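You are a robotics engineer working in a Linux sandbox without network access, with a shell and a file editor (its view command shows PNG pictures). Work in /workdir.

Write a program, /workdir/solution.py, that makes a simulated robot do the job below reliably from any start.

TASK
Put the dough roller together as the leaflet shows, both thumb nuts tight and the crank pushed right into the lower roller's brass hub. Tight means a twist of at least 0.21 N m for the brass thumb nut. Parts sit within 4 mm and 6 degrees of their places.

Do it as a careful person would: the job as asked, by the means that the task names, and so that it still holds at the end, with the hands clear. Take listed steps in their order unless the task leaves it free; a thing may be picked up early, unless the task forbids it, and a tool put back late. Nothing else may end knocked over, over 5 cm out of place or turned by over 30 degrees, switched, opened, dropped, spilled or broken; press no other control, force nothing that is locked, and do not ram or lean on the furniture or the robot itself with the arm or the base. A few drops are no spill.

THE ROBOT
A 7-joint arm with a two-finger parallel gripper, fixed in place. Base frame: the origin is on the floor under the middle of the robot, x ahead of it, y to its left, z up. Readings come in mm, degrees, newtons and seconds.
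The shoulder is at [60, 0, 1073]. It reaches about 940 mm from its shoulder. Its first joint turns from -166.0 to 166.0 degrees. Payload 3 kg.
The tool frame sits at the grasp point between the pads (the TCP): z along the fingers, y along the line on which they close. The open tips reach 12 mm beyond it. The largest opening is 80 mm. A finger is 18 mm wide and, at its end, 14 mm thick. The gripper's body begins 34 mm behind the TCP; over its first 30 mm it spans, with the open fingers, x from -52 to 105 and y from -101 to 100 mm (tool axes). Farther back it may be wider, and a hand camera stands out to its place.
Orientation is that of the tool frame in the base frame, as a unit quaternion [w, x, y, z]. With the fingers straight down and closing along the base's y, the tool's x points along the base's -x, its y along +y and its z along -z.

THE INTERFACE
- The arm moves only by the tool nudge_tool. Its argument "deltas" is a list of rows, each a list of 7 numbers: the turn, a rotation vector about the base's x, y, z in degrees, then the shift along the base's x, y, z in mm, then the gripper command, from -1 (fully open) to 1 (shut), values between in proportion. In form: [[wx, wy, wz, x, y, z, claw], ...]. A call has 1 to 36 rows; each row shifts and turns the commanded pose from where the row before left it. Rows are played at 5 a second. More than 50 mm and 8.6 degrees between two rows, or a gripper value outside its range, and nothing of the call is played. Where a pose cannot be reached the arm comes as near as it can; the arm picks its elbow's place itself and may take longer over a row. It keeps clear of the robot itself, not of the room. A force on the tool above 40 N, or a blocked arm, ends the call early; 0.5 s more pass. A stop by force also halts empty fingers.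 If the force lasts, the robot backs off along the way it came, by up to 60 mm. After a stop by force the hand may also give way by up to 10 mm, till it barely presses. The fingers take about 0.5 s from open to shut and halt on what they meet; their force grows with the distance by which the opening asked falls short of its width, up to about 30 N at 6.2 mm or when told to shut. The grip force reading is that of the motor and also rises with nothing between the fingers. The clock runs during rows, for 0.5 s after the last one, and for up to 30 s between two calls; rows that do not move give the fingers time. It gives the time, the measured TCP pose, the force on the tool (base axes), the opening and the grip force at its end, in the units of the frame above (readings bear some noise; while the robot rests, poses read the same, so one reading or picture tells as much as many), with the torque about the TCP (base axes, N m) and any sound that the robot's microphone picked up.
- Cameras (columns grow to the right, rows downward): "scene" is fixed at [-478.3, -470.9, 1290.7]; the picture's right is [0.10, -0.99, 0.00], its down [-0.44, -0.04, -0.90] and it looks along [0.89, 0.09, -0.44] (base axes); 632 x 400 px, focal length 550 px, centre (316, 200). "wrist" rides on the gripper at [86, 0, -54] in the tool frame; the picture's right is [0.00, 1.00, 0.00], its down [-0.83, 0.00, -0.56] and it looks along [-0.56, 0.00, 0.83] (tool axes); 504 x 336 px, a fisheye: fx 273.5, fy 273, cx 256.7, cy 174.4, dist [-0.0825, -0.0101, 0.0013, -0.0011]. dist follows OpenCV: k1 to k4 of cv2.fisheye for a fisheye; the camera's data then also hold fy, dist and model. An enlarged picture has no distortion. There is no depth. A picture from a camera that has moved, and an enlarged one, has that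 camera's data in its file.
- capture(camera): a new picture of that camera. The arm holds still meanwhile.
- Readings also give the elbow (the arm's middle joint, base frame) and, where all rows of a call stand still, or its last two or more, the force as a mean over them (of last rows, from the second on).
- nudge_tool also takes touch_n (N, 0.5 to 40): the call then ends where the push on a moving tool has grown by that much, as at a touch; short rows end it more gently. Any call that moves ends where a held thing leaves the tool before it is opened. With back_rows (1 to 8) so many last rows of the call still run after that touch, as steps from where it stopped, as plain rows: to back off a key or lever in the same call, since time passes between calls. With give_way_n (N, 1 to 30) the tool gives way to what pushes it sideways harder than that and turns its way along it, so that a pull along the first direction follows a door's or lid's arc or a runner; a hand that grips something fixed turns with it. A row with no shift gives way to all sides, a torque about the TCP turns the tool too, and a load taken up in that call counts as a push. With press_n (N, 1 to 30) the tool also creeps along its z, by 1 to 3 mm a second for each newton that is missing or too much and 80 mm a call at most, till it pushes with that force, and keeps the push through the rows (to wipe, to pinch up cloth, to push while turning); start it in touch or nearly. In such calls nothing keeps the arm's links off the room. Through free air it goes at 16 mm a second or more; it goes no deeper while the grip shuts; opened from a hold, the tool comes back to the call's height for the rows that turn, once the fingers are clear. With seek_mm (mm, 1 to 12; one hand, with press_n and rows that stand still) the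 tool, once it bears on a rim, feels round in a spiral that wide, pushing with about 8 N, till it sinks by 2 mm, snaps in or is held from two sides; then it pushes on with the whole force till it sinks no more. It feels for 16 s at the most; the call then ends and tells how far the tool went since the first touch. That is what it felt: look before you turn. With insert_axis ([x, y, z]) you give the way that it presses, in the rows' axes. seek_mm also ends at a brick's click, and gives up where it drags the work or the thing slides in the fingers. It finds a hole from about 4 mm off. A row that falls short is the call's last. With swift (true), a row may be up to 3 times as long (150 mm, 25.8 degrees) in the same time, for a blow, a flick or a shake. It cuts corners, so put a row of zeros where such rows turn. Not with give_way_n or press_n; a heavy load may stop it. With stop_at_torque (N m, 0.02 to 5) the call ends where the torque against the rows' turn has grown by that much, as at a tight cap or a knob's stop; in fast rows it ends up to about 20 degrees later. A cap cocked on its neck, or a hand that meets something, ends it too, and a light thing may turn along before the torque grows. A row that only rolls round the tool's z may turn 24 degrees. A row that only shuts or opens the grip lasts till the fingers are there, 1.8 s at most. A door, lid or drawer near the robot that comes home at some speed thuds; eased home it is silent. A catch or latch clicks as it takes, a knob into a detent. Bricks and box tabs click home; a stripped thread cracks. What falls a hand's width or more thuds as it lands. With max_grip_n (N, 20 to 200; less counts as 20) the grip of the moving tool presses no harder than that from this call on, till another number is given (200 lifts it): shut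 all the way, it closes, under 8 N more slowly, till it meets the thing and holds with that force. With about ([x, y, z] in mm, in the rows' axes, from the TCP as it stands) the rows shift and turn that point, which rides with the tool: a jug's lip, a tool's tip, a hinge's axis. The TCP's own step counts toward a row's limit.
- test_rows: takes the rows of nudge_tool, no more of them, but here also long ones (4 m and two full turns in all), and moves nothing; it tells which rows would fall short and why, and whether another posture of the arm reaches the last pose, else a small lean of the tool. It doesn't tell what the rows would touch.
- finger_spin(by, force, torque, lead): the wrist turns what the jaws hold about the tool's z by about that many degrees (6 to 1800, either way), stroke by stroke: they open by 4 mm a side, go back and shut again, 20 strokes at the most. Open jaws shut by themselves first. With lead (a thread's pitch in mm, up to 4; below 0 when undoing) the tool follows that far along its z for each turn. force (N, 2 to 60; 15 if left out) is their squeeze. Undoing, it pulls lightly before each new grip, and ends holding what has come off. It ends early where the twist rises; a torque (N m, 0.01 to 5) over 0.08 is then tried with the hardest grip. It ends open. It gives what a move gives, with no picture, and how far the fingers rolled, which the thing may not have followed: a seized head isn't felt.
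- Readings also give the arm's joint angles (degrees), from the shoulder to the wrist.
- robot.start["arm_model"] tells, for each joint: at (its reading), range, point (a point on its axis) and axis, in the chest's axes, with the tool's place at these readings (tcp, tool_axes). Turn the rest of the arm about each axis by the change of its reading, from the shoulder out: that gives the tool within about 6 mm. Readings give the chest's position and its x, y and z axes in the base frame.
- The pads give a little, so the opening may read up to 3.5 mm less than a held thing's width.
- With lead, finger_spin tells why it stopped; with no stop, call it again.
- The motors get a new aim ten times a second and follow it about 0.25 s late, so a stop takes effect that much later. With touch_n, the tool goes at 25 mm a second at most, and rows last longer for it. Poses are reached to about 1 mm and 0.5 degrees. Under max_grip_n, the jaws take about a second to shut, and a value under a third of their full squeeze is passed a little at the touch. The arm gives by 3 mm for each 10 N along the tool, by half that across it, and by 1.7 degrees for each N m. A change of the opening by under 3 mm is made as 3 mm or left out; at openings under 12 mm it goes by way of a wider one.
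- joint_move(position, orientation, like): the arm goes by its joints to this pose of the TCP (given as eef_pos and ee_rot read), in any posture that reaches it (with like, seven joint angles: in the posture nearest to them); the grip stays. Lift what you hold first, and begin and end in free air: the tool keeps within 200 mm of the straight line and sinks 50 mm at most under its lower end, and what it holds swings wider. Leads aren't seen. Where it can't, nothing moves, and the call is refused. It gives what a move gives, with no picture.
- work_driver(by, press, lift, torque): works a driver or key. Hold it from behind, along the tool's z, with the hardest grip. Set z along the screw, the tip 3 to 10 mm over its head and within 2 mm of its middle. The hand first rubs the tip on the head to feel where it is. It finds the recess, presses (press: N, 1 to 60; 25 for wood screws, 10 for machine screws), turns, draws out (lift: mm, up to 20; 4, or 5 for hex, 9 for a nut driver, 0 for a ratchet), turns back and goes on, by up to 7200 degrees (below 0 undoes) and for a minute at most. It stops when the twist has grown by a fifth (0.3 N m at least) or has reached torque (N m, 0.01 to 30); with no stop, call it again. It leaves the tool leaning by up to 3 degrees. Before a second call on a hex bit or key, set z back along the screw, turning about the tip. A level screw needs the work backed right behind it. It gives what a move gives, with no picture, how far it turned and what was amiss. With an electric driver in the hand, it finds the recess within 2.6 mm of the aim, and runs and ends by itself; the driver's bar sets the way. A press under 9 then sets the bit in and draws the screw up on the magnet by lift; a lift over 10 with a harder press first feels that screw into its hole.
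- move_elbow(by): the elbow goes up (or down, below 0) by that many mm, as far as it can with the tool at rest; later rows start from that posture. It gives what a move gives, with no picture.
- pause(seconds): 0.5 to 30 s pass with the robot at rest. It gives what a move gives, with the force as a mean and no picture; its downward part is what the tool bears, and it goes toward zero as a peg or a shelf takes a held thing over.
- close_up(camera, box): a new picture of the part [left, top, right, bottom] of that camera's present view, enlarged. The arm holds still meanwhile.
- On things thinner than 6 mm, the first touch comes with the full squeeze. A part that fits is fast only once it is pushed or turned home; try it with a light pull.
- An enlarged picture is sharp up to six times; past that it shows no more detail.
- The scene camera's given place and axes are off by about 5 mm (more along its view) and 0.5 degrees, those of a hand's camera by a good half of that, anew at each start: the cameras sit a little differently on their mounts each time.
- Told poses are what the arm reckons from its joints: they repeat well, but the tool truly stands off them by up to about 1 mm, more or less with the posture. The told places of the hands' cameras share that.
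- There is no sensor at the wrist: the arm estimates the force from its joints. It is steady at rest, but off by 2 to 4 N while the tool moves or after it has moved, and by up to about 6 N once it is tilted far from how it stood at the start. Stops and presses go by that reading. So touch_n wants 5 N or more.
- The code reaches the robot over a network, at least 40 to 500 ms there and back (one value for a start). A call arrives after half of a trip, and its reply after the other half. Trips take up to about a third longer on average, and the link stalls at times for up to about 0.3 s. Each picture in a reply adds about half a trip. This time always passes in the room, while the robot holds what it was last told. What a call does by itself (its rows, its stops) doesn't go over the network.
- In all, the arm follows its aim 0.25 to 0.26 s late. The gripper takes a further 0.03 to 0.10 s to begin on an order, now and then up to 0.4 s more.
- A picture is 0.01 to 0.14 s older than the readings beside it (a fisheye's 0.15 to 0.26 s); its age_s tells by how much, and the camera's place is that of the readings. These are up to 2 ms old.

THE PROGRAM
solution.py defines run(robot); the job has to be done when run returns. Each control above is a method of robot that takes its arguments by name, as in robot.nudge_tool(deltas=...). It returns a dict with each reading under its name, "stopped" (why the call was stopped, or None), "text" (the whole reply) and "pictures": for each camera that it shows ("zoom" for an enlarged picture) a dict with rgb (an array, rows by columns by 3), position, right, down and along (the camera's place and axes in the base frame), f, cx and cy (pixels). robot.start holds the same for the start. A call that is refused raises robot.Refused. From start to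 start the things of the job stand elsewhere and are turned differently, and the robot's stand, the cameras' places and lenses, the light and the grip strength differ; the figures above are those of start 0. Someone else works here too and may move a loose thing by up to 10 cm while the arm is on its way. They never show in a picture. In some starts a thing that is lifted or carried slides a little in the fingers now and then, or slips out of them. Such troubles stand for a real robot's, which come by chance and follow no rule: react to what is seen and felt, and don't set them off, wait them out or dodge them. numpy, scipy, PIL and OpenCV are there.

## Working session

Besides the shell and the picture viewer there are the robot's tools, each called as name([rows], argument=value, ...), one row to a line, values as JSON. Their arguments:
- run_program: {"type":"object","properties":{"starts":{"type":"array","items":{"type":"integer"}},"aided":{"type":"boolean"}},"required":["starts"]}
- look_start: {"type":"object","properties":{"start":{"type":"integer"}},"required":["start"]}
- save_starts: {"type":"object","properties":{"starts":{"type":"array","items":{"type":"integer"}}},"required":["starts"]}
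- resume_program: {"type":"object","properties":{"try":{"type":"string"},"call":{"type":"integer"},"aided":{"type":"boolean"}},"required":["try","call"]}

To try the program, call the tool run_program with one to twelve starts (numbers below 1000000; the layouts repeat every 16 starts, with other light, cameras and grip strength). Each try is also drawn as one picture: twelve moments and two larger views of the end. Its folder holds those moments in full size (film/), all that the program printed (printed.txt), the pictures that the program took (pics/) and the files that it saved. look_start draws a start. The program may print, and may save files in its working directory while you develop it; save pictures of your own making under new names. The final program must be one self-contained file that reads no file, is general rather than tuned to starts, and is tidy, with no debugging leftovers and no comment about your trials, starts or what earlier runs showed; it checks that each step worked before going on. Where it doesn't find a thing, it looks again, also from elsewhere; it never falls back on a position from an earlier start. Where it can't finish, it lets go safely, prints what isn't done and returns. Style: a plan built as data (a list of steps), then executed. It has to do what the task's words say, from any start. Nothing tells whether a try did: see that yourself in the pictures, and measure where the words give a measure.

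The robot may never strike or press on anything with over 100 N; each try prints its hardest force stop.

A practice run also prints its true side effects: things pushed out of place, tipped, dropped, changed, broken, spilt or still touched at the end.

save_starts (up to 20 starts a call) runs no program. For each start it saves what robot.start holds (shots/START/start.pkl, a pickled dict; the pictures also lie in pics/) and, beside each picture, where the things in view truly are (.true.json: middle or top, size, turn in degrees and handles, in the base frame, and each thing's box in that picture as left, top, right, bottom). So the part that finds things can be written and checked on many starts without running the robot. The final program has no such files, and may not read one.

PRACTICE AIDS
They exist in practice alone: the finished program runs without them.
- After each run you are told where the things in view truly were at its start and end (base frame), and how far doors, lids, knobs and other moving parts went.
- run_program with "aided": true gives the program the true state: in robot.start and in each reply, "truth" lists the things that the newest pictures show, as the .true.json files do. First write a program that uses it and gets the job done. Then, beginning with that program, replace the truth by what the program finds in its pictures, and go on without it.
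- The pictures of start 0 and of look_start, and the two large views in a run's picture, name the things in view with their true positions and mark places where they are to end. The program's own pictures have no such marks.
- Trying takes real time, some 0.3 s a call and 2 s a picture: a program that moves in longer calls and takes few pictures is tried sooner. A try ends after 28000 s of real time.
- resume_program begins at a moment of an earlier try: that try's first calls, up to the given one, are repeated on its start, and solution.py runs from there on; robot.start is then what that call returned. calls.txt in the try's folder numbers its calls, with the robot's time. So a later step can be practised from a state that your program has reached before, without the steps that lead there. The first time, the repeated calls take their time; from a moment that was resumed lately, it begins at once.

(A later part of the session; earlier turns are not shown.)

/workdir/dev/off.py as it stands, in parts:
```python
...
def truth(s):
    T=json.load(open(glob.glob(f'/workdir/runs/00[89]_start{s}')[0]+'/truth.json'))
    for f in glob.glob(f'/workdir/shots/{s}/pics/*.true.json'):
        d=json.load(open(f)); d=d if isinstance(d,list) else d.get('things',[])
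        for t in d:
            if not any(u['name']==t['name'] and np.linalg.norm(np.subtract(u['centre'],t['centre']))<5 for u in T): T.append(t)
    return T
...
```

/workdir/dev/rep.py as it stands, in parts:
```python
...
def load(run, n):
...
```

run_program(starts=[64,65,66,67,68,75,77,79])

```text
start 64: the program ran to its end; ended at 1456 s after 532 calls; force stops 0; side effects: none; picture: runs/024_start64/film.png
truly, at the start (base frame, mm): dough roller frame middle [481.0, -386.0, 831.0], turned -129.0 degrees; steel flour pan middle [358.0, -618.0, 750.0], turned -169.0 degrees; cream bearing block middle [546.0, -158.0, 763.0], turned 107.0 degrees; cream bearing block middle [392.0, -132.0, 763.0], turned 51.0 degrees; cream bearing block middle [547.0, -65.0, 763.0], turned 126.0 degrees; cream bearing block middle [622.0, -83.0, 763.0], turned 170.0 degrees; black pressure pad middle [384.0, -277.0, 748.0], turned 144.0 degrees; black pressure pad middle [470.0, -56.0, 748.0], turned -122.0 degrees; drive roller middle [645.0, -158.0, 768.0], turned -134.0 degrees; plain roller middle [707.0, -200.0, 768.0], turned -134.0 degrees; green bridge plate middle [237.0, -534.0, 752.0], turned -138.0 degrees; crank with a red handle middle [292.0, -342.0, 748.0], turned 127.0 degrees; brass thumb nut middle [203.0, -421.0, 748.0], turned -36.0 degrees; brass thumb nut middle [147.0, -516.0, 748.0], turned 116.0 degrees
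truly, at the end (base frame, mm): dough roller frame middle [481.0, -385.0, 831.0], turned -129.0 degrees; steel flour pan middle [482.0, -387.0, 773.0], turned 51.0 degrees; cream bearing block middle [427.0, -452.0, 861.0], turned 51.0 degrees; cream bearing block middle [535.0, -319.0, 861.0], turned -129.0 degrees; cream bearing block middle [428.0, -451.0, 814.0], turned -129.0 degrees; cream bearing block middle [535.0, -320.0, 814.0], turned -129.0 degrees; black pressure pad middle [427.0, -452.0, 893.0], turned 51.0 degrees; drive roller middle [474.0, -394.0, 830.0], turned -129.0 degrees; plain roller middle [480.0, -387.0, 877.0], turned -129.0 degrees; green bridge plate middle [482.0, -385.0, 913.0], turned 51.0 degrees; crank with a red handle middle [391.0, -495.0, 802.0], turned -131.0 degrees; brass thumb nut middle [447.0, -468.0, 915.0], turned -40.0 degrees; brass thumb nut middle [514.0, -303.0, 915.0], turned 53.0 degrees
second upper bearing block: the bearing block keeps sliding in the fingers
second upper bearing block: the bearing block keeps sliding in the fingers
The dough roller is put together.

start 65: the program ran to its end; ended at 947 s after 418 calls; force stops 0; side effects: none; picture: runs/024_start65/film.png
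truly, at the start (base frame, mm): dough roller frame middle [403.0, 382.0, 831.0], turned -31.0 degrees; steel flour pan middle [628.0, 249.0, 750.0], turned -11.0 degrees; cream bearing block middle [252.0, 303.0, 763.0], turned 172.0 degrees; cream bearing block middle [154.0, 306.0, 763.0], turned 19.0 degrees; cream bearing block middle [293.0, 260.0, 763.0], turned 80.0 degrees; cream bearing block middle [58.0, 414.0, 763.0], turned 143.0 degrees; black pressure pad middle [191.0, 405.0, 748.0], turned 71.0 degrees; black pressure pad middle [108.0, 462.0, 748.0], turned 67.0 degrees; drive roller middle [227.0, 581.0, 768.0], turned -57.0 degrees; plain roller middle [282.0, 633.0, 768.0], turned -57.0 degrees; green bridge plate middle [527.0, 152.0, 752.0], turned -45.0 degrees; crank with a red handle middle [364.0, 167.0, 748.0], turned -67.0 degrees; brass thumb nut middle [440.0, 14.0, 748.0], turned -27.0 degrees; brass thumb nut middle [507.0, -19.0, 748.0], turned 44.0 degrees; leaflet middle [611.0, 585.0, 873.0], turned -52.0 degrees; wooden roller cradle middle [250.0, 612.0, 755.0], turned -57.0 degrees
truly, at the end (base frame, mm): dough roller frame middle [403.0, 382.0, 831.0], turned -30.0 degrees; steel flour pan middle [404.0, 381.0, 773.0], turned -30.0 degrees; cream bearing block middle [329.0, 425.0, 814.0], turned 149.0 degrees; cream bearing block middle [329.0, 425.0, 861.0], turned 150.0 degrees; black pressure pad middle [329.0, 425.0, 893.0], turned -29.0 degrees; drive roller middle [414.0, 376.0, 830.0], turned -31.0 degrees; green bridge plate middle [403.0, 381.0, 913.0], turned 150.0 degrees; crank with a red handle middle [364.0, 167.0, 748.0], turned -67.0 degrees; brass thumb nut middle [316.0, 403.0, 923.0], turned 36.0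 degrees; brass thumb nut middle [489.0, 361.0, 916.0], turned 116.0 degrees
second upper bearing block: the bearing block keeps sliding in the fingers
tighten both thumb nuts: the arm falls short of a pose
tighten both thumb nuts: the arm falls short of a pose
tighten both thumb nuts: the arm falls short of a pose
tighten both thumb nuts: the arm falls short of a pose
tighten both thumb nuts: the arm falls short of a pose
tighten both thumb nuts: the arm falls short of a pose
tighten both thumb nuts: the arm falls short of a pose
tighten both thumb nuts: the arm falls short of a pose
Not done: tighten both thumb nuts; measure the frame again; crank into the brass hub

start 66: the program ran to its end; ended at 1544 s after 601 calls; force stops 0; side effects: none; picture: runs/024_start66/film.png
truly, at the start (base frame, mm): dough roller frame middle [414.0, 541.0, 831.0], turned -45.0 degrees; steel flour pan middle [732.0, 488.0, 750.0], turned -123.0 degrees; cream bearing block middle [257.0, 487.0, 763.0], turned -12.0 degrees; cream bearing block middle [127.0, 698.0, 763.0], turned 2.0 degrees; cream bearing block middle [389.0, 732.0, 763.0], turned -64.0 degrees; cream bearing block middle [477.0, 669.0, 763.0], turned 2.0 degrees; black pressure pad middle [110.0, 584.0, 748.0], turned 69.0 degrees; black pressure pad middle [223.0, 617.0, 748.0], turned 14.0 degrees; drive roller middle [194.0, 774.0, 768.0], turned -54.0 degrees; plain roller middle [247.0, 827.0, 768.0], turned -54.0 degrees; green bridge plate middle [552.0, 303.0, 752.0], turned -40.0 degrees; crank with a red handle middle [321.0, 397.0, 748.0], turned -120.0 degrees; brass thumb nut middle [570.0, 167.0, 748.0], turned -52.0 degrees; brass thumb nut middle [753.0, 256.0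, 748.0], turned -33.0 degrees
truly, at the end (base frame, mm): dough roller frame middle [414.0, 540.0, 831.0], turned -45.0 degrees; steel flour pan middle [414.0, 540.0, 773.0], turned 135.0 degrees; cream bearing block middle [353.0, 601.0, 815.0], turned -45.0 degrees; cream bearing block middle [474.0, 480.0, 814.0], turned -45.0 degrees; cream bearing block middle [474.0, 480.0, 861.0], turned -45.0 degrees; cream bearing block middle [353.0, 601.0, 861.0], turned 135.0 degrees; black pressure pad middle [474.0, 481.0, 892.0], turned -45.0 degrees; black pressure pad middle [354.0, 601.0, 893.0], turned -45.0 degrees; drive roller middle [421.0, 532.0, 830.0], turned -45.0 degrees; plain roller middle [413.0, 542.0, 877.0], turned -45.0 degrees; green bridge plate middle [414.0, 541.0, 913.0], turned -45.0 degrees; crank with a red handle middle [512.0, 439.0, 802.0], turned -47.0 degrees; brass thumb nut middle [492.0, 499.0, 914.0], turned -126.0 degrees; brass thumb nut middle [335.0, 582.0, 916.0], turned 104.0 degrees
second upper bearing block: the bearing block keeps sliding in the fingers
plain roller: the hand can't get at the plain roller
plain roller: the hand can't get at the plain roller
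plain roller: the hand can't get at the plain roller
The dough roller is put together.

start 67: the program ran to its end; ended at 2500 s after 778 calls; force stops 0; side effects: none; picture: runs/024_start67/film.png
truly, at the start (base frame, mm): dough roller frame middle [385.0, 435.0, 831.0], turned -42.0 degrees; steel flour pan middle [653.0, 356.0, 750.0], turned -41.0 degrees; cream bearing block middle [120.0, 439.0, 763.0], turned -96.0 degrees; cream bearing block middle [24.0, 566.0, 763.0], turned -130.0 degrees; cream bearing block middle [487.0, 520.0, 763.0], turned -128.0 degrees; cream bearing block middle [289.0, 316.0, 763.0], turned -153.0 degrees; black pressure pad middle [233.0, 368.0, 748.0], turned -156.0 degrees; black pressure pad middle [178.0, 416.0, 748.0], turned 28.0 degrees; drive roller middle [190.0, 632.0, 768.0], turned -51.0 degrees; plain roller middle [240.0, 688.0, 768.0], turned -51.0 degrees; green bridge plate middle [556.0, 206.0, 752.0], turned -41.0 degrees; crank with a red handle middle [415.0, 179.0, 748.0], turned -137.0 degrees; brass thumb nut middle [516.0, 129.0, 748.0], turned 7.0 degrees; brass thumb nut middle [609.0, 47.0, 748.0], turned -145.0 degrees; wooden roller cradle middle [210.0, 664.0, 755.0], turned -51.0 degrees
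truly, at the end (base frame, mm): dough roller frame middle [375.0, 430.0, 831.0], turned -43.0 degrees; steel flour pan middle [377.0, 430.0, 773.0], turned 137.0 degrees; cream bearing block middle [438.0, 373.0, 814.0], turned 137.0 degrees; cream bearing block middle [438.0, 372.0, 861.0], turned 137.0 degrees; cream bearing block middle [314.0, 488.0, 861.0], turned 137.0 degrees; cream bearing block middle [314.0, 488.0, 814.0], turned 137.0 degrees; black pressure pad middle [313.0, 488.0, 892.0], turned 137.0 degrees; black pressure pad middle [437.0, 372.0, 893.0], turned -43.0 degrees; drive roller middle [384.0, 422.0, 830.0], turned -43.0 degrees; plain roller middle [376.0, 430.0, 877.0], turned -43.0 degrees; green bridge plate middle [375.0, 431.0, 913.0], turned 137.0 degrees; crank with a red handle middle [478.0, 332.0, 802.0], turned -45.0 degrees; brass thumb nut middle [296.0, 469.0, 915.0], turned 12.0 degrees; brass thumb nut middle [455.0, 391.0, 915.0], turned -132.0 degrees
second thumb nut: the fingers did not close on the thumb nut as they should
tighten both thumb nuts: the thumb nuts do not get tight
crank into the brass hub: the crank does not sit in its place
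crank into the brass hub: the hand can't get at the crank
The dough roller is put together.

start 68: the program ran to its end; ended at 1194 s after 474 calls; force stops 0; side effects: none; picture: runs/024_start68/film.png
truly, at the start (base frame, mm): dough roller frame middle [396.0, 528.0, 831.0], turned -57.0 degrees; steel flour pan middle [754.0, 415.0, 750.0], turned 177.0 degrees; cream bearing block middle [243.0, 398.0, 763.0], turned -90.0 degrees; cream bearing block middle [137.0, 482.0, 763.0], turned -148.0 degrees; cream bearing block middle [12.0, 618.0, 763.0], turned -21.0 degrees; cream bearing block middle [81.0, 636.0, 763.0], turned -105.0 degrees; black pressure pad middle [209.0, 507.0, 748.0], turned 82.0 degrees; black pressure pad middle [7.0, 706.0, 748.0], turned -152.0 degrees; drive roller middle [222.0, 728.0, 768.0], turned -53.0 degrees; plain roller middle [273.0, 783.0, 768.0], turned -53.0 degrees; green bridge plate middle [548.0, 287.0, 752.0], turned -27.0 degrees; crank with a red handle middle [403.0, 257.0, 748.0], turned 137.0 degrees; brass thumb nut middle [506.0, 164.0, 748.0], turned -52.0 degrees; brass thumb nut middle [651.0, 134.0, 748.0], turned -23.0 degrees
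truly, at the end (base frame, mm): dough roller frame middle [396.0, 528.0, 831.0], turned -56.0 degrees; steel flour pan middle [395.0, 528.0, 773.0], turned 123.0 degrees; cream bearing block middle [442.0, 457.0, 814.0], turned 124.0 degrees; cream bearing block middle [348.0, 598.0, 861.0], turned -56.0 degrees; cream bearing block middle [442.0, 457.0, 861.0], turned 124.0 degrees; cream bearing block middle [348.0, 599.0, 814.0], turned -56.0 degrees; black pressure pad middle [443.0, 457.0, 892.0], turned 124.0 degrees; black pressure pad middle [349.0, 599.0, 893.0], turned 124.0 degrees; drive roller middle [401.0, 518.0, 830.0], turned -57.0 degrees; plain roller middle [395.0, 528.0, 877.0], turned -56.0 degrees; green bridge plate middle [396.0, 529.0, 913.0], turned -56.0 degrees; crank with a red handle middle [472.0, 408.0, 802.0], turned -58.0 degrees; brass thumb nut middle [464.0, 471.0, 915.0], turned -68.0 degrees; brass thumb nut middle [327.0, 584.0, 915.0], turned -169.0 degrees
second pressure pad: the fingers did not close on the pressure pad as they should
The dough roller is put together.

start 75: the program ran to its end; ended at 1769 s after 725 calls; force stops 0; side effects: none; picture: runs/024_start75/film.png
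truly, at the start (base frame, mm): dough roller frame middle [496.0, 473.0, 831.0], turned 40.0 degrees; steel flour pan middle [756.0, 258.0, 750.0], turned -47.0 degrees; cream bearing block middle [427.0, 599.0, 763.0], turned 29.0 degrees; cream bearing block middle [276.0, 531.0, 763.0], turned -170.0 degrees; cream bearing block middle [373.0, 359.0, 763.0], turned -146.0 degrees; cream bearing block middle [87.0, 619.0, 763.0], turned 33.0 degrees; black pressure pad middle [282.0, 382.0, 748.0], turned -160.0 degrees; black pressure pad middle [149.0, 535.0, 748.0], turned -87.0 degrees; drive roller middle [284.0, 669.0, 768.0], turned -59.0 degrees; plain roller middle [341.0, 718.0, 768.0], turned -59.0 degrees; green bridge plate middle [554.0, 245.0, 752.0], turned -42.0 degrees; crank with a red handle middle [415.0, 254.0, 748.0], turned 134.0 degrees; brass thumb nut middle [471.0, 165.0, 748.0], turned -57.0 degrees; brass thumb nut middle [658.0, 160.0, 748.0], turned -140.0 degrees; wooden roller cradle middle [308.0, 699.0, 755.0], turned -59.0 degrees
truly, at the end (base frame, mm): dough roller frame middle [496.0, 472.0, 831.0], turned 39.0 degrees; steel flour pan middle [496.0, 472.0, 773.0], turned 39.0 degrees; cream bearing block middle [431.0, 419.0, 861.0], turned -141.0 degrees; cream bearing block middle [562.0, 527.0, 814.0], turned 39.0 degrees; cream bearing block middle [562.0, 527.0, 861.0], turned 39.0 degrees; cream bearing block middle [431.0, 419.0, 815.0], turned 39.0 degrees; black pressure pad middle [431.0, 418.0, 894.0], turned -140.0 degrees; drive roller middle [487.0, 466.0, 830.0], turned -141.0 degrees; plain roller middle [497.0, 474.0, 877.0], turned -141.0 degrees; green bridge plate middle [498.0, 472.0, 913.0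], turned 39.0 degrees; crank with a red handle middle [415.0, 254.0, 748.0], turned 134.0 degrees; brass thumb nut middle [447.0, 398.0, 915.0], turned -175.0 degrees; brass thumb nut middle [546.0, 546.0, 918.0], turned -170.0 degrees; leaflet middle [693.0, 648.0, 873.0], turned -47.0 degrees; wooden roller cradle middle [309.0, 699.0, 755.0], turned -59.0 degrees
first lower bearing block: the bearing block is not where it was
tighten both thumb nuts: a thumb nut jams before it is down
tighten both thumb nuts: a thumb nut jams before it is down
tighten both thumb nuts: a thumb nut jams before it is down
tighten both thumb nuts: a thumb nut jams before it is down
tighten both thumb nuts: a thumb nut jams before it is down
tighten both thumb nuts: a thumb nut jams before it is down
tighten both thumb nuts: a thumb nut jams before it is down
tighten both thumb nuts: a thumb nut jams before it is down
Not done: tighten both thumb nuts; measure the frame again; crank into the brass hub

start 77: the program ran to its end; ended at 1175 s after 494 calls; force stops 0; side effects: none; picture: runs/024_start77/film.png
truly, at the start (base frame, mm): dough roller frame middle [522.0, 522.0, 831.0], turned -141.0 degrees; steel flour pan middle [782.0, 418.0, 750.0], turned -104.0 degrees; cream bearing block middle [259.0, 568.0, 763.0], turned -138.0 degrees; cream bearing block middle [161.0, 571.0, 763.0], turned -3.0 degrees; cream bearing block middle [120.0, 624.0, 763.0], turned 53.0 degrees; cream bearing block middle [411.0, 636.0, 763.0], turned 118.0 degrees; black pressure pad middle [175.0, 667.0, 748.0], turned 7.0 degrees; black pressure pad middle [286.0, 507.0, 748.0], turned -60.0 degrees; drive roller middle [267.0, 741.0, 768.0], turned -22.0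 degrees; plain roller middle [283.0, 814.0, 768.0], turned -22.0 degrees; green bridge plate middle [663.0, 267.0, 752.0], turned 130.0 degrees; crank with a red handle middle [449.0, 297.0, 748.0], turned -17.0 degrees; brass thumb nut middle [566.0, 230.0, 748.0], turned 1.0 degrees; brass thumb nut middle [527.0, 187.0, 748.0], turned 97.0 degrees
truly, at the end (base frame, mm): dough roller frame middle [522.0, 522.0, 831.0], turned -141.0 degrees; steel flour pan middle [523.0, 523.0, 773.0], turned 39.0 degrees; cream bearing block middle [588.0, 576.0, 861.0], turned -141.0 degrees; cream bearing block middle [455.0, 470.0, 861.0], turned 38.0 degrees; cream bearing block middle [588.0, 576.0, 814.0], turned -141.0 degrees; cream bearing block middle [456.0, 469.0, 814.0], turned -142.0 degrees; black pressure pad middle [205.0, 778.0, 753.0], turned 116.0 degrees; black pressure pad middle [455.0, 469.0, 893.0], turned 39.0 degrees; drive roller middle [512.0, 515.0, 830.0], turned -141.0 degrees; plain roller middle [523.0, 524.0, 877.0], turned 38.0 degrees; green bridge plate middle [663.0, 267.0, 752.0], turned 130.0 degrees; crank with a red handle middle [449.0, 297.0, 748.0], turned -17.0 degrees; brass thumb nut middle [566.0, 230.0, 748.0], turned 1.0 degrees; brass thumb nut middle [527.0, 187.0, 748.0], turned 97.0 degrees; leaflet middle [650.0, 746.0, 873.0], turned -47.0 degrees
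first upper bearing block: the fingers did not close on the bearing block as they should
first pressure pad: the pressure pad slipped out of the fingers
second pressure pad: the hand can't get at the pressure pad
second pressure pad: the hand can't get at the pressure pad
second pressure pad: the hand can't get at the pressure pad
second pressure pad: the hand can't get at the pressure pad
second pressure pad: the hand can't get at the pressure pad
second pressure pad: the hand can't get at the pressure pad
second pressure pad: the hand can't get at the pressure pad
second pressure pad: the hand can't get at the pressure pad
Not done: second pressure pad; bridge plate; first thumb nut; second thumb nut; tighten both thumb nuts; measure the frame again; crank into the brass hub

start 79: the program ran to its end; ended at 1104 s after 464 calls; force stops 1, the hardest at 40 N; side effects: none; picture: runs/024_start79/film.png
truly, at the start (base frame, mm): dough roller frame middle [502.0, 109.0, 831.0], turned -161.0 degrees; steel flour pan middle [628.0, -86.0, 750.0], turned 166.0 degrees; cream bearing block middle [348.0, 282.0, 763.0], turned 82.0 degrees; cream bearing block middle [463.0, 435.0, 763.0], turned 92.0 degrees; cream bearing block middle [669.0, 164.0, 763.0], turned 60.0 degrees; cream bearing block middle [473.0, 266.0, 763.0], turned -167.0 degrees; black pressure pad middle [692.0, 251.0, 748.0], turned -132.0 degrees; black pressure pad middle [722.0, 382.0, 748.0], turned 136.0 degrees; drive roller middle [550.0, 381.0, 768.0], turned -93.0 degrees; plain roller middle [624.0, 389.0, 768.0], turned -93.0 degrees; green bridge plate middle [480.0, -165.0, 752.0], turned -90.0 degrees; crank with a red handle middle [370.0, -95.0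, 748.0], turned 58.0 degrees; brass thumb nut middle [385.0, -187.0, 748.0], turned -92.0 degrees; brass thumb nut middle [357.0, -240.0, 748.0], turned 29.0 degrees; wooden roller cradle middle [586.0, 391.0, 755.0], turned -93.0 degrees
truly, at the end (base frame, mm): dough roller frame middle [502.0, 109.0, 831.0], turned -161.0 degrees; steel flour pan middle [500.0, 109.0, 773.0], turned 19.0 degrees; cream bearing block middle [582.0, 138.0, 814.0], turned 19.0 degrees; cream bearing block middle [422.0, 81.0, 861.0], turned 19.0 degrees; cream bearing block middle [582.0, 137.0, 861.0], turned 19.0 degrees; cream bearing block middle [422.0, 82.0, 814.0], turned -161.0 degrees; black pressure pad middle [421.0, 81.0, 893.0], turned -160.0 degrees; drive roller middle [490.0, 106.0, 830.0], turned -161.0 degrees; plain roller middle [502.0, 110.0, 877.0], turned -161.0 degrees; green bridge plate middle [501.0, 110.0, 913.0], turned 19.0 degrees; crank with a red handle middle [370.0, -95.0, 748.0], turned 58.0 degrees; brass thumb nut middle [573.0, 162.0, 923.0], turned -99.0 degrees; brass thumb nut middle [430.0, 57.0, 916.0], turned 99.0 degrees
second thumb nut: the thumb nut slipped out of the fingers
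second thumb nut: the thumb nut slipped out of the fingers
tighten both thumb nuts: the arm falls short of a pose
tighten both thumb nuts: the arm falls short of a pose
tighten both thumb nuts: the arm falls short of a pose
tighten both thumb nuts: the arm falls short of a pose
tighten both thumb nuts: the arm falls short of a pose
tighten both thumb nuts: the arm falls short of a pose
tighten both thumb nuts: the arm falls short of a pose
tighten both thumb nuts: the arm falls short of a pose
Not done: tighten both thumb nuts; measure the frame again; crank into the brass hub
```

```bash
cd /workdir; grep -n "STEP\|TROUBLE\|spin\|nut height\|socket\|stop" runs/024_start64/log.txt | cut -c1-220 | tail -60
```

```text
1:   0 STEP #0 find the frame and the leaflet t 0.0 J [-70 -16  -2 133  -1  62 -72]
4:  50 STEP #21 measure the frame t 38.4 J [ -33   14   24  115  -12   23 -172]
9:  82 STEP #35 find the parts t 78.5 J [ -38   -4   -4  135  -20   27 -144]
52: 341 STEP #35 choose the crank's side t 78.5 J [ -38   -4   -4  135  -20   27 -144]
54: 357 STEP #37 flour pan onto the base t 116.1 J [-53   0   9 148   0  32  -4]
60: 399     stop #59 ommanded pose now lies on the row's line, as far along as the tool got [442.8, -349.7, 782.0] F [-0.7, -0.8, 0.5] gap 2.8
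63: 405 STEP #63 first lower bearing block t 167.6 J [ -71   26   28  112  -17   46 -144]
71: 455 STEP #88 second lower bearing block t 217.6 J [-45  15  -4 122   2  43  70]
79: 496 STEP #110 drive roller t 258.8 J [-54  17  17 121  -7  43 -93]
87: 527 STEP #130 turn its socket within the hand's reach t 295.8 J [ -59   10    9  118   -2   53 -100]
88: 527 STEP #130 first upper bearing block t 295.8 J [ -59   10    9  118   -2   53 -100]
94: 555     stop #146 ommanded pose now lies on the row's line, as far along as the tool got [428.2, -450.3, 878.6] F [0.2, -1.3, 1.2] gap 24.8
97: 561 STEP #151 second upper bearing block t 331.5 J [-56  15   6 120  -1  45 -11]
109: 612   TROUBLE #170 insert the bearing block keeps sliding in the fingers
111: 627     stop #173 ommanded pose now lies on the row's line, as far along as the tool got [21.1, -585.9, 780.1] F [-0.2, -0.3, 1.0] gap 24.8
150: 787   TROUBLE #222 insert the bearing block keeps sliding in the fingers
152: 801     stop #225 ommanded pose now lies on the row's line, as far along as the tool got [19.5, -589.5, 781.4] F [1.1, -1.1, -0.1] gap 24.8
190: 934     stop #272 ommanded pose now lies on the row's line, as far along as the tool got [536.0, -318.8, 878.5] F [0.3, -0.6, 0.9] gap 24.8
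193: 941 STEP #277 plain roller t 679.6 J [ -24   15  -10  120    4   45 -177]
199: 964     stop #289 ommanded pose now lies on the row's line, as far along as the tool got [482.4, -384.8, 878.0] F [0.3, -0.2, -1.5] gap 44.6
202: 969 STEP #293 first pressure pad t 710.5 J [ -17    9  -32  115    6   57 -103]
210:1012 STEP #314 second pressure pad t 744.6 J [-17  17 -35 118  14  49 -21]
218:1058 STEP #334 bridge plate t 782.5 J [-10  14 -24 120   8  48   0]
226:1108 STEP #353 first thumb nut t 818.4 J [ -27    6  -22  112    2   62 -101]
232:1144     stop #368 ommanded pose now lies on the row's line, as far along as the tool got [449.6, -467.4, 928.2] F [1.3, -1.3, 1.3] gap 28.2
235:1149 STEP #372 second thumb nut t 850.7 J [-23  18 -29 110  11  54 -48]
241:1182     stop #390 ommanded pose now lies on the row's line, as far along as the tool got [515.4, -302.1, 929.3] F [1.5, -0.3, 0.9] gap 29.4
244:1187 STEP #394 tighten both thumb nuts t 884.9 J [-14   7 -20 124   3  49 -56]
246:1194   nut height 7.5 [85.1 25.4]
247:1279     spin #406 {'by': 900.0, 'force': 15, 'torque': 0.08, 'lead': 1.25} rolled 900.0 None [0.05, -0.19, -0.06]
249:1289   nut height 4.3 [85.  25.1]
250:1386     spin #419 {'by': 900.0, 'force': 15, 'torque': 0.08, 'lead': 1.25} rolled 900.0 None [0.01, -0.08, -0.09]
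252:1395   nut height 1.3 [85.1 25.2]
253:1446     spin #429 {'by': 531.3315538404204, 'force': 15, 'torque': 0.08, 'lead': 1.25} rolled 243.0 the twist at the wrist rose to the torque asked for [0.13, -0.03, 0.1]
255:1457   nut height 8.1 [-85.  -26.3]
256:1534     spin #443 {'by': 900.0, 'force': 15, 'torque': 0.3, 'lead': 1.25} rolled 900.0 None [0.12, -0.19, 0.12]
258:1542   nut height 5.0 [-85.  -26.4]
259:1609     spin #454 {'by': 900.0, 'force': 15, 'torque': 0.3, 'lead': 1.25} rolled 900.0 None [-0.03, -0.13, -0.08]
261:1618   nut height 2.0 [-84.9 -26.4]
262:1675     spin #467 {'by': 900.0, 'force': 15, 'torque': 0.3, 'lead': 1.25} rolled 467.0 the twist at the wrist rose to the torque asked for [0.05, -0.15, -0.01]
264:1685   nut height 0.3 [85.2 25.1]
265:1707     spin #477 {'by': 900.0, 'force': 15, 'torque': 0.3, 'lead': 1.25} rolled 52.0 the twist at the wrist rose to the torque asked for [0.21, -0.17, -0.04]
267:1715   nut height 0.2 [-85.  -26.2]
268:1737     spin #491 {'by': 900.0, 'force': 15, 'torque': 0.3, 'lead': 1.25} rolled 17.0 the twist at the wrist rose to the torque asked for [0.04, -0.21, 0.15]
269:1738 STEP #493 measure the frame again t 1364.6 J [  3  12 -37 127  10  44  14]
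273:1757 STEP #502 crank into the brass hub t 1387.4 J [  -8   -4  -34  135  -24   27 -140]
274:1766     fit socket sup 0.89 n 787 d [-0.1 -0.1  0.1  7.5 -0.2 -0. ]
275:1766     fit socket sup 0.94 n 787 d [-0.  -0.1  0.2 15.8 -0.2  0. ]
276:1766     fit socket sup 0.92 n 784 d [-0.  -0.   0.2  2.5 -0.1  0.1]
277:1766     fit socket sup 0.93 n 784 d [ -0.    0.    0.2 -10.   -0.1   0.1]
278:1766     fit socket sup 0.92 n 787 d [ -0.1   0.1   0.2 -14.7  -0.2   0.1]
279:1766     fit socket sup 0.89 n 790 d [-0.1  0.1  0.1  1.  -0.1  0.2]
280:1766   socket [125.2   0.   89.5 -14.2  -0.2   0.1]
286:1794     stop #523 ommanded pose now lies on the row's line, as far along as the tool got [429.6, -536.1, 823.2] F [-0.4, -1.2, -0.8] gap 14.9
```

View /workdir/runs/024_start64/film.png

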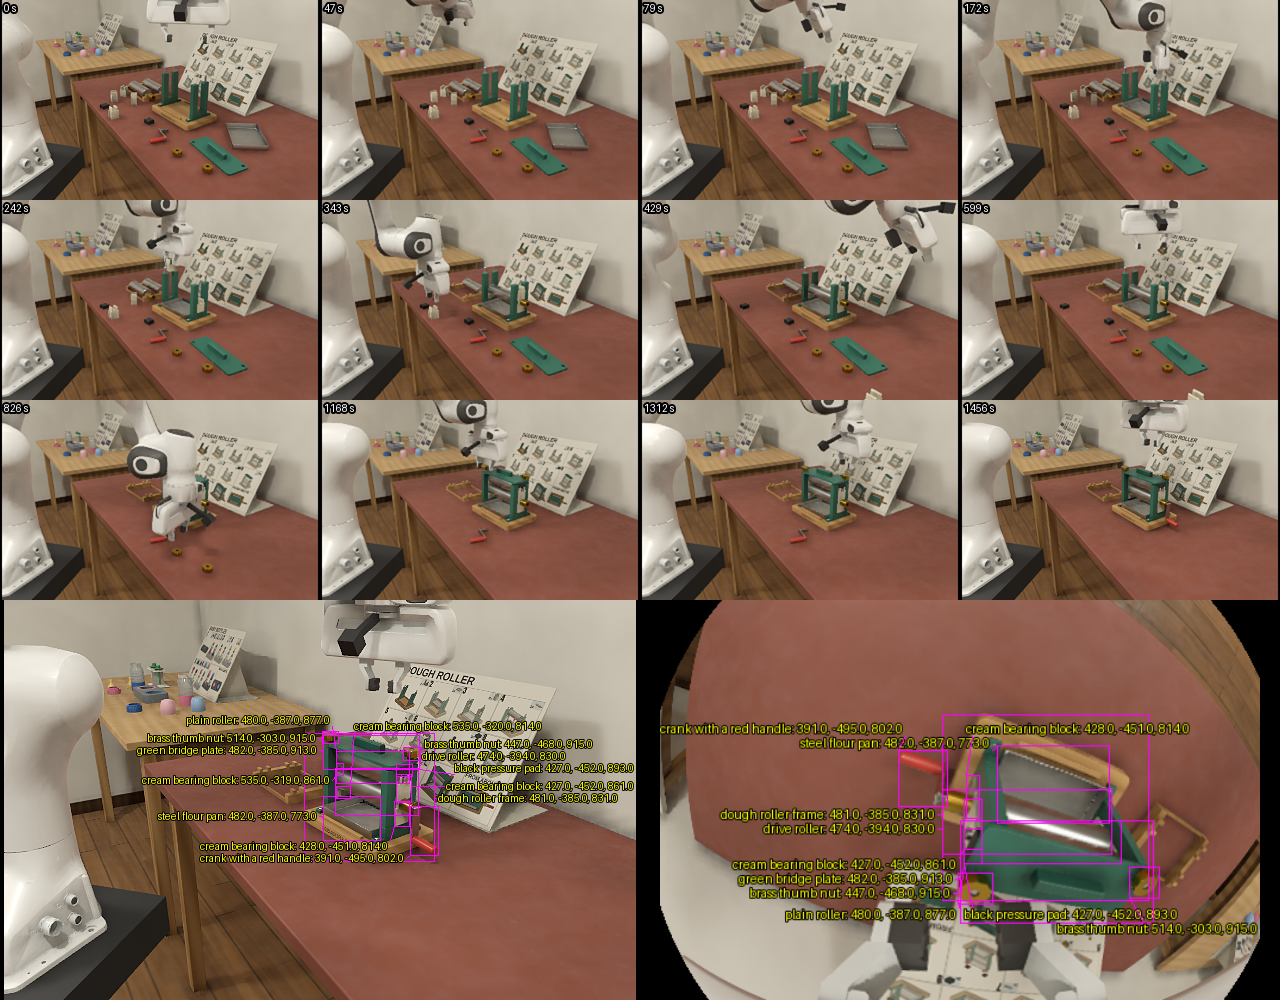

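```bash
cd /workdir && sed -n 97,112p runs/024_start64/log.txt | cut -c1-220; echo; tail -12 runs/024_start64/log.txt | cut -c1-220; echo; for s in 65 79; do grep -n -A14 "STEP.*tighten" runs/024_start$s/log.txt | cut -c1-220; done
```

```text
 561 STEP #151 second upper bearing block t 331.5 J [-56  15   6 120  -1  45 -11]
 561   take bearing block [ 391.7 -131.8  761.7] cost 0.0 open 40.8 lean 0
 566     sight bearing block o17 sup 0.94 n 500 d [ 1.   0.4  0.2 -0.  -0.   0.4] at [ 392.8 -131.4  761.9] 52 up [ 0. -0.  1.]
 573   took True gap 24.8
 580     check_grasp bearing block o18 sup 0.84 n 495 d [ 0.1 -0.2 -0.5 -0.1  0.4 -0.1]
 580     fit frame sup 0.93 n 281 d [ 0.2 -0.1  0.  -0.   0.   0. ]
 590     check_grasp bearing block o19 sup 0.84 n 500 d [ 0.5  0.  -0.2  0.1 -0.5  0.1]
 590     fit frame sup 0.97 n 245 d [-0.2 -0.2  0.1  0.   0.   0. ]
 601     check_grasp bearing block o20 sup 0.82 n 495 d [-0.4 -0.   0.2 -0.   0.5 -0. ]
 601     fit frame sup 0.95 n 282 d [-0.  -0.1  0.  -0.  -0.   0. ]
 612     check_grasp bearing block o21 sup 0.83 n 500 d [ 0.4  0.  -0.2  0.1 -0.5  0. ]
 612     fit frame sup 0.97 n 249 d [-0.1 -0.2  0.   0.   0.   0. ]
 612   TROUBLE #170 insert the bearing block keeps sliding in the fingers
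 612   put_down
 627     stop #173 ommanded pose now lies on the row's line, as far along as the tool got [21.1, -585.9, 780.1] F [-0.2, -0.3, 1.0] gap 24.8
 629   look_again

1766   socket [125.2   0.   89.5 -14.2  -0.2   0.1]
1766   take crank [ 292.3 -342.1  746.4] cost 0.0 open 31.0 lean 0
1772     sight crank o60 sup 0.79 n 500 d [ 0.6 -0.7  0.3  0.  -0.   0.5] at [ 292.9 -342.8  746.7] 127 up [ 0. -0.  1.]
1778   took True gap 14.9
1785     check_grasp crank o61 sup 0.90 n 291 d [ 0.6 -0.1  1.1  0.2  0.3 -0.1]
1785     fit frame sup 0.75 n 399 d [-0.1 -1.1  0.  -0.  -0.  -0. ]
1794     stop #523 ommanded pose now lies on the row's line, as far along as the tool got [429.6, -536.1, 823.2] F [-0.4, -1.2, -0.8] gap 14.9
1794   inserted [-0.3 -0.4  0.2 -0.   0.1  0.1] F [-0.4 -1.2 -0.8]
1800     check_seat crank o62 sup 0.57 n 380 d [ -2.8  -0.4  -1.  -77.9   0.6  -0.1]
1805     check_seat crank o63 sup 0.63 n 882 d [  0.5  -0.2  -1.2 -77.5   1.   -0.3]
1812     check_seat crank o64 sup 0.65 n 1375 d [  0.8  -0.   -0.9 -77.6   1.4  -0.1]
1814 END

206: 902 STEP #348 tighten both thumb nuts t 727.8 J [-64   8 122 137 -10  48 -25]
207- 908     measure_nut thumb nut o49 sup 0.99 n 260 d [ 0.1 -0.  -0.2 -0.  -0.  -0. ]
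208- 908   nut height 7.1 [85.1 26. ]
209- 997     spin #360 {'by': 900.0, 'force': 15, 'torque': 0.08, 'lead': 1.25} rolled 900.0 None [-0.12, -0.26, -0.09]
210-1008     measure_nut thumb nut o50 sup 0.99 n 260 d [-0.1 -0.1 -3.   0.  -0.   0. ]
211-1008   nut height 4.1 [85.  25.9]
212-1122     spin #369 {'by': 900.0, 'force': 15, 'torque': 0.08, 'lead': 1.25} rolled 860.0 None [0.13, 0.08, 0.05]
213-1129   TROUBLE #374 measure_nut the arm falls short of a pose
214-1129   look_again
215-1136   TROUBLE #381 look_again the arm falls short of a pose
216-1136   look_again
217-1141   TROUBLE #385 look_again the arm falls short of a pose
218-1141   look_again
219-1147   TROUBLE #392 look_again the arm falls short of a pose
220-1147   look_again
211:1067 STEP #403 tighten both thumb nuts t 893.0 J [-23   7  41 125  -6  50 -27]
212-1076     measure_nut thumb nut o51 sup 0.98 n 260 d [-0.1 -0.2  0.2 -0.1  0.  -0. ]
213-1076   nut height 7.5 [85.2 26.2]
214-1160     spin #412 {'by': 900.0, 'force': 15, 'torque': 0.08, 'lead': 1.25} rolled 900.0 None [0.33, 0.06, -0.02]
215-1171     measure_nut thumb nut o52 sup 0.98 n 260 d [-0.1 -0.1 -3.  -0.   0.  -0. ]
216-1171   nut height 4.5 [85.3 26.2]
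217-1257     spin #421 {'by': 900.0, 'force': 15, 'torque': 0.08, 'lead': 1.25} rolled 861.0 None [0.3, 0.04, -0.13]
218-1264   TROUBLE #426 measure_nut the arm falls short of a pose
219-1264   look_again
220-1272   TROUBLE #433 look_again the arm falls short of a pose
221-1272   look_again
222-1277   TROUBLE #437 look_again the arm falls short of a pose
223-1277   look_again
224-1285   TROUBLE #444 look_again the arm falls short of a pose
225-1285   look_again
```

```bash
cd /workdir && for s in 67 75; do echo == $s; grep -n -A300 "STEP.*bridge" runs/024_start$s/log.txt | grep -v "refine\|measure_nut\|fit socket" | cut -c1-210 | head -75; done
```

```text
== 67
145: 709 STEP #241 bridge plate t 528.9 J [ 34  12  29 123  -8  47  20]
146- 709   take bridge plate [555.7 203.7 751.2] cost 0.0 open 29.8 lean 0
147- 714     sight bridge plate o36 sup 0.90 n 441 d [ 0.5  1.8  0.3 -0.1 -0.  -0.1] at [556.2 205.5 751.5] -42 up [ 0. -0.  1.]
148- 724   took True gap 14.1
149- 737     check_grasp bridge plate o37 sup 0.91 n 372 d [-0.8  0.2  0.4 -0.1 -0.2  0.2]
150- 737     fit frame sup 0.00 n 0 d [-0.  0. -0.  0. -0. -0.]
151- 749     stop #261 ommanded pose now lies on the row's line, as far along as the tool got [386.3, 435.4, 921.7] F [-0.1, -0.5, -1.3] gap 14.1
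152- 749   inserted [ 0.2 -0.7  0.   0.2 -0.3  0.1] F [-0.1 -0.5 -1.3]
153- 756     check_seat bridge plate o38 sup 0.91 n 500 d [ 0.1 -1.  -0.3  0.1 -0.  -0. ]
154- 756 STEP #265 first thumb nut t 572.4 J [ 20  -1  27 120   0  60 -90]
155- 756   take thumb nut [608.   45.9 748.1] cost 0.0 open 44.8 lean 0
156- 763     sight thumb nut o39 sup 0.99 n 130 d [ 0.4  1.1 -0.  -0.  -0.  34.5] at [608.4  47.  748. ] 173 up [0. 0. 1.]
157- 772   took True gap 28.1
158- 781     check_grasp thumb nut o40 sup 0.96 n 102 d [-1.4  0.3  0.6 -0.1 -0.3  0. ]
159- 781     fit frame sup 0.86 n 465 d [0.2 0.4 0.  0.  0.  0. ]
160- 790     stop #285 ommanded pose now lies on the row's line, as far along as the tool got [465.5, 396.6, 929.6] F [3.3, 2.6, -0.1] gap 28.1
161- 790   inserted [ 1.5  0.1 -0.6  0.1 -0.3  0. ] F [ 3.3  2.6 -0.1]
162- 794     check_seat thumb nut o41 sup 0.99 n 130 d [ 0.8  0.2 -0.6 -0.2 -0.1  0. ]
163- 794 STEP #289 second thumb nut t 612.6 J [ 25  10  21 119  -5  51 -29]
164- 794   take thumb nut [515.9 127.7 748. ] cost 0.0 open 44.8 lean 0
165- 799     sight thumb nut o42 sup 1.00 n 130 d [  0.4   0.9  -0.   -0.   -0.  -62.2] at [516.3 128.6 748. ] -7 up [-0. -0.  1.]
166- 809   TROUBLE #301 take the fingers did not close on the thumb nut as they should
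167- 809   look_again
169- 865     measure_frame frame o43 sup 0.74 n 1738 d [-0.5  0.7  0.3  0.  -0.  -0.5]
170- 865     fit frame sup 0.74 n 1738 d [ 0.   0.   0.1  0.  -0.   0. ]
171- 866     fit frame sup 0.74 n 1738 d [ 0.  0.  0.  0. -0.  0.]
178- 872   take thumb nut [554.   81.3 748. ] cost 0.0 open 44.8 lean 0
179- 884     sight thumb nut o44 sup 1.00 n 130 d [  1.    1.    0.   -0.   -0.  -89.8] at [555.   82.2 748.1] -34 up [0. 0. 1.]
180- 893   took True gap 28.5
181- 903     check_grasp thumb nut o45 sup 0.99 n 102 d [-1.4  0.3 -0.8 -0.  -0.6  0. ]
182- 903     fit frame sup 0.94 n 163 d [ 0.2 -0.2 -0.1  0.   0.  -0.1]
183- 911     stop #346 ommanded pose now lies on the row's line, as far along as the tool got [304.8, 473.4, 928.7] F [0.5, 0.5, 1.2] gap 28.1
184- 911   inserted [-1.  -1.1 -0.2  0.2  0.   0. ] F [0.5 0.5 1.2]
185- 916     check_seat thumb nut o46 sup 0.98 n 130 d [ 0.3 -0.3  0.5  0.3 -0.5 -0. ]
186- 916 STEP #350 tighten both thumb nuts t 758.9 J [ 35   5  28 127  -3  49 -42]
188- 923   nut height 7.4 [84.4 26.7]
189-1020     spin #362 {'by': 900.0, 'force': 15, 'torque': 0.08, 'lead': 1.25} rolled 900.0 None [0.05, -0.07, -0.16]
191-1032   nut height 4.3 [84.6 26.6]
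192-1140     spin #375 {'by': 900.0, 'force': 15, 'torque': 0.08, 'lead': 1.25} rolled 900.0 None [-0.03, -0.15, -0.2]
194-1150   nut height 1.0 [84.6 26.6]
195-1212     spin #388 {'by': 440.26043734062114, 'force': 15, 'torque': 0.08, 'lead': 1.25} rolled 236.0 the twist at the wrist rose to the torque asked for [-0.08, -0.19, -0.1]
197-1223   nut height 7.8 [-85.1 -26.3]
198-1318     spin #402 {'by': 900.0, 'force': 15, 'torque': 0.3, 'lead': 1.25} rolled 900.0 None [-0.03, -0.2, -0.16]
200-1328   nut height 4.7 [-85.1 -26.2]
201-1415     spin #415 {'by': 900.0, 'force': 15, 'torque': 0.3, 'lead': 1.25} rolled 900.0 None [-0.08, -0.01, -0.1]
203-1424   nut height 1.5 [-85.1 -26.7]
204-1502     spin #428 {'by': 900.0, 'force': 15, 'torque': 0.3, 'lead': 1.25} rolled 506.0 the twist at the wrist rose to the torque asked for [-0.1, -0.18, -0.03]
206-1510   nut height 0.3 [84.4 26.2]
207-1544     spin #442 {'by': 900.0, 'force': 15, 'torque': 0.3, 'lead': 1.25} rolled 104.0 the twist at the wrist rose to the torque asked for [-0.19, 0.07, -0.08]
209-1552   nut height 0.1 [-84.8 -26.9]
210-1609     spin #453 {'by': 900.0, 'force': 15, 'torque': 0.3, 'lead': 1.25} rolled 413.0 the twist at the wrist rose to the torque asked for [0.05, 0.04, -0.13]
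212-1618   nut height 0.2 [84.3 25.2]
213-1664     spin #467 {'by': 900.0, 'force': 15, 'torque': 0.3, 'lead': 1.25} rolled 104.0 the twist at the wrist rose to the torque asked for [-0.03, -0.06, -0.16]
215-1673   nut height -0.1 [-85.  -27.9]
216-1760     spin #478 {'by': 900.0, 'force': 15, 'torque': 0.3, 'lead': 1.25} rolled 900.0 None [0.13, -0.13, -0.12]
218-1768   nut height -0.3 [-86.5 -30.8]
219-1814     spin #491 {'by': 900.0, 'force': 15, 'torque': 0.3, 'lead': 1.25} rolled 331.0 the twist at the wrist rose to the torque asked for [0.02, -0.13, -0.09]
221-1821   nut height 0.4 [82.1 21.4]
222-1892     spin #501 {'by': 900.0, 'force': 15, 'torque': 0.3, 'lead': 1.25} rolled 640.0 None [-0.05, -0.17, -0.13]
224-1901   nut height 0.4 [83.2 20.7]
225-1932     spin #514 {'by': 900.0, 'force': 15, 'torque': 0.3, 'lead': 1.25} rolled 129.0 the twist at the wrist rose to the torque asked for [-0.06, -0.1, -0.06]
227-1939   nut height -0.1 [-86.6 -31. ]
228-1956     spin #528 {'by': 900.0, 'force': 15, 'torque': 0.3, 'lead': 1.25} rolled 49.0 the twist at the wrist rose to the torque asked for [-0.19, -0.09, -0.02]
230-1964   nut height 0.3 [83.4 20.6]
231-2041     spin #539 {'by': 900.0, 'force': 15, 'torque': 0.3, 'lead': 1.25} rolled 457.0 None [-0.21, -0.11, -0.22]
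233-2048   nut height 0.2 [84.4 19.5]
234-2065     spin #552 {'by': 900.0, 'force': 15, 'torque': 0.3, 'lead': 1.25} rolled 37.0 the twist at the wrist rose to the torque asked for [-0.19, -0.1, -0.16]
235-2066   TROUBLE #554 tighten the thumb nuts do not get tight
236-2066   look_again
238-2110     measure_frame frame o63 sup 0.83 n 1563 d [ 0.4  0.9  0.4  0.  -0.  -0.9]
239-2111     fit frame sup 0.83 n 1564 d [ 0.  -0.   0.1 -0.  -0.   0. ]
240-2111     fit frame sup 0.83 n 1560 d [ 0. -0. -0. -0. -0. -0.]
244-2124   nut height 0.3 [84.8 26.3]
245-2136     spin #589 {'by': 230.5019793914944, 'force': 15, 'torque': 0.08, 'lead': 1.25} rolled 0.0 the twist at the wrist rose to the torque asked for [-0.11, -0.2, -0.08]
247-2143   nut height -0.2 [-84.9 -26.7]
== 75
187: 774 STEP #276 bridge plate t 554.2 J [ 32  40  19  79 -13  64 -76]
188- 774   take bridge plate [553.4 244.8 751.3] cost 0.0 open 29.8 lean 0
189- 780     sight bridge plate o42 sup 0.90 n 473 d [-0.   0.3  0.7 -0.  -0.  -0.2] at [553.4 245.1 752. ] -42 up [0. 0. 1.]
190- 785   took True gap 13.8
191- 792     check_grasp bridge plate o43 sup 0.91 n 373 d [-0.8 -0.  -0.6 -0.  -0.4  0.1]
192- 792     fit frame sup 0.98 n 40 d [-0.6 -0.   0.  -0.   0.  -0. ]
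193- 799     stop #292 ommanded pose now lies on the row's line, as far along as the tool got [495.5, 472.3, 921.6] F [-0.6, -0.8, -3.2] gap 13.8
194- 799   inserted [ 0.4  0.3  0.3 -0.3 -0.3  0.1] F [-0.6 -0.8 -3.2]
195- 805     check_seat bridge plate o44 sup 0.83 n 500 d [ 0.8  0.9  0.  -0.2  0.1  0.1]
196- 805 STEP #296 first thumb nut t 586.2 J [ 39   7   9 110  -1  63   9]
197- 805   take thumb nut [470.2 165.1 748.8] cost 0.0 open 44.8 lean 0
198- 810     sight thumb nut o45 sup 0.99 n 130 d [-0.2  0.3 -0.  -0.   0.   7. ] at [470.1 165.4 748.8] 35 up [-0.  0.  1.]
199- 816   took True gap 29.4
200- 822     check_grasp thumb nut o46 sup 0.99 n 108 d [-0.2  0.  -0.   0.  -0.2 -0. ]
201- 822     fit frame sup 0.92 n 212 d [-0.2  0.6 -0.   0.  -0.  -0.1]
202- 826     stop #309 ommanded pose now lies on the row's line, as far along as the tool got [446.9, 397.6, 930.8] F [0.2, 1.9, 0.5] gap 29.4
203- 826   inserted [-0.1  0.3  0.7 -0.1 -0.2 -0.3] F [0.2 1.9 0.5]
204- 830     check_seat thumb nut o47 sup 0.99 n 130 d [-1.   0.4  1.2  0.   0.8 -0. ]
205- 830 STEP #313 second thumb nut t 612.6 J [ 36   8  11 122  -2  50 -52]
206- 830   take thumb nut [658.3 160.  748.8] cost 0.0 open 44.8 lean 0
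207- 835     sight thumb nut o48 sup 1.00 n 130 d [-0.  -0.5  0.  -0.  -0.  13.8] at [658.3 159.5 748.8] 17 up [ 0. -0.  1.]
208- 835   took False gap 44.4
209- 835   take thumb nut [658.3 159.5 748.8] cost 0.0 open 44.8 lean 0
210- 838     sight thumb nut o49 sup 1.00 n 130 d [-0.2  0.4  0.1 -0.  -0.  82.9] at [658.1 159.9 748.9] 100 up [ 0. -0.  1.]
211- 844   took True gap 28.6
212- 851     check_grasp thumb nut o50 sup 0.97 n 108 d [-0.7  0.1 -0.4 -0.2 -0.6  0. ]
213- 851     fit frame sup 0.85 n 183 d [-0.3  0.1 -0.   0.  -0.   0. ]
214- 859     stop #333 ommanded pose now lies on the row's line, as far along as the tool got [545.0, 546.3, 929.5] F [-0.3, -0.2, -1.0] gap 28.2
215- 859   inserted [ 0.6  0.2 -0.2  0.1  0.1  0. ] F [-0.3 -0.2 -1. ]
216- 863     check_seat thumb nut o51 sup 0.98 n 130 d [-0.2  0.2  0.7  0.   0.4  0. ]
217- 863 STEP #337 tighten both thumb nuts t 644.8 J [ 39  39  13  75  -9  67 -46]
219- 869   nut height 7.9 [85.5 26. ]
220- 951     spin #345 {'by': 900.0, 'force': 15, 'torque': 0.08, 'lead': 1.25} rolled 820.0 None [-0.31, 0.07, 0.09]
222- 965   nut height 4.9 [85.4 25.9]
223-1072     spin #358 {'by': 900.0, 'force': 15, 'torque': 0.08, 'lead': 1.25} rolled 900.0 None [-0.3, 0.14, 0.1]
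225-1083   nut height 1.7 [85.7 26.1]
226-1160     spin #371 {'by': 638.9822762014519, 'force': 15, 'torque': 0.08, 'lead': 1.25} rolled 591.0 the twist at the wrist rose to the torque asked for [-0.07, -0.03, 0.19]
228-1169   nut height 7.6 [-84.7 -25.5]
229-1250     spin #382 {'by': 900.0, 'force': 15, 'torque': 0.3, 'lead': 1.25} rolled 710.0 None [0.03, -0.1, 0.05]
231-1258   nut height 5.2 [-84.5 -25.5]
232-1320     spin #395 {'by': 900.0, 'force': 15, 'torque': 0.3, 'lead': 1.25} rolled 294.0 the twist at the wrist rose to the torque asked for [-0.22, -0.1, 0.21]
233-1322   TROUBLE #397 tighten a thumb nut jams before it is down
234-1322   look_again
236-1379     measure_frame frame o57 sup 0.79 n 1535 d [-0.3 -0.2 -0.1 -0.  -0.   0.2]
237-1379     fit frame sup 0.80 n 1535 d [-0.  0. -0.  0.  0.  0.]
238-1379     fit frame sup 0.80 n 1536 d [-0.   0.   0.1  0.   0.  -0. ]
242-1392   nut height 0.0 [85.4 26.3]
243-1408     spin #433 {'by': 146.1317606080629, 'force': 15, 'torque': 0.08, 'lead': 1.25} rolled 1.0 the twist at the wrist rose to the torque asked for [-0.24, -0.03, 0.02]
245-1416   nut height 4.3 [-84.8 -25.8]
246-1435     spin #444 {'by': 900.0, 'force': 15, 'torque': 0.3, 'lead': 1.25} rolled 17.0 the twist at the wrist rose to the torque asked for [-0.05, 0.18, 0.04]
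247-1437   TROUBLE #446 tighten a thumb nut jams before it is down
248-1437   look_again
250-1485     measure_frame frame o60 sup 0.85 n 1501 d [-0.2 -0.6 -0.2  0.  -0.   0. ]
251-1486     fit frame sup 0.85 n 1500 d [ 0.  0. -0.  0. -0. -0.]
252-1486     fit frame sup 0.85 n 1500 d [ 0.  0. -0.  0. -0.  0.]
256-1499   nut height 0.1 [85.1 26.4]
257-1513     spin #482 {'by': 168.06572230433085, 'force': 15, 'torque': 0.08, 'lead': 1.25} rolled 2.0 the twist at the wrist rose to the torque asked for [-0.08, 0.2, 0.14]
259-1520   nut height 4.4 [-85.2 -25.4]
260-1556     spin #495 {'by': 900.0, 'force': 15, 'torque': 0.3, 'lead': 1.25} rolled 114.0 the twist at the wrist rose to the torque asked for [0.01, 0.02, 0.06]
261-1558   TROUBLE #497 tighten a thumb nut jams before it is down
262-1558   look_again
264-1605     measure_frame frame o63 sup 0.85 n 1732 d [-0.4 -0.3 -0.1  0.  -0.  -0.2]
265-1606     fit frame sup 0.86 n 1756 d [ 0.  0. -0.  0. -0.  0.]
266-1606     fit frame sup 0.86 n 1758 d [-0.  0. -0.  0. -0.  0.]
270-1619   nut height 0.1 [85.  26.5]
271-1635     spin #535 {'by': 168.3829329658074, 'force': 15, 'torque': 0.08, 'lead': 1.25} rolled 2.0 the twist at the wrist rose to the torque asked for [-0.02, 0.07, 0.1]
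273-1644   nut height 4.4 [-84.9 -25.8]
274-1661     spin #545 {'by': 900.0, 'force': 15, 'torque': 0.3, 'lead': 1.25} rolled 11.0 the twist at the wrist rose to the torque asked for [-0.19, 0.01, 0.17]
275-1662   TROUBLE #547 tighten a thumb nut jams before it is down
276-1662   look_again
278-1710     measure_frame frame o66 sup 0.88 n 1664 d [-0.6 -0.   0.4  0.  -0.   0.3]
279-1710     fit frame sup 0.87 n 1664 d [-0.  -0.   0.1 -0.   0.   0. ]
280-1711     fit frame sup 0.87 n 1664 d [-0. -0.  0. -0.  0.  0.]
284-1721   nut height -0.1 [85.  26.4]
286-1728   nut height 3.7 [-85.1 -25.9]
```

```bash
cd /workdir && ls runs/024_start65 | grep -v "^o0\|^state"; sed -n 365,385p runs/024_start65/calls.txt | cut -c1-300; python - <<'EOF'
import json
T=json.load(open('/workdir/runs/024_start67/truth.json'))
print(type(T), len(T)); print(json.dumps(T)[:1500])
EOF
```

```text
calls.txt
film
film.png
log.txt
pics
printed.txt
solution.py
365 816.4 s nudge_tool
366 816.7 s close_up
367 817.9 s nudge_tool
368 819.2 s nudge_tool
369 889.6 s finger_spin
370 890.7 s nudge_tool
371 891.8 s nudge_tool
372 894.0 s nudge_tool
373 895.1 s nudge_tool
374 896.3 s nudge_tool
375 897.6 s nudge_tool
376 899.5 s nudge_tool
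377 900.4 s nudge_tool
378 901.6 s nudge_tool
379 902.5 s nudge_tool
380 903.7 s nudge_tool
381 904.6 s nudge_tool
382 905.8 s nudge_tool
383 907.0 s nudge_tool
384 908.2 s nudge_tool
385 909.4 s nudge_toolTraceback (most recent call last):
  File "<stdin>", line 2, in <module>
FileNotFoundError: [Errno 2] No such file or directory: '/workdir/runs/024_start67/truth.json'
```

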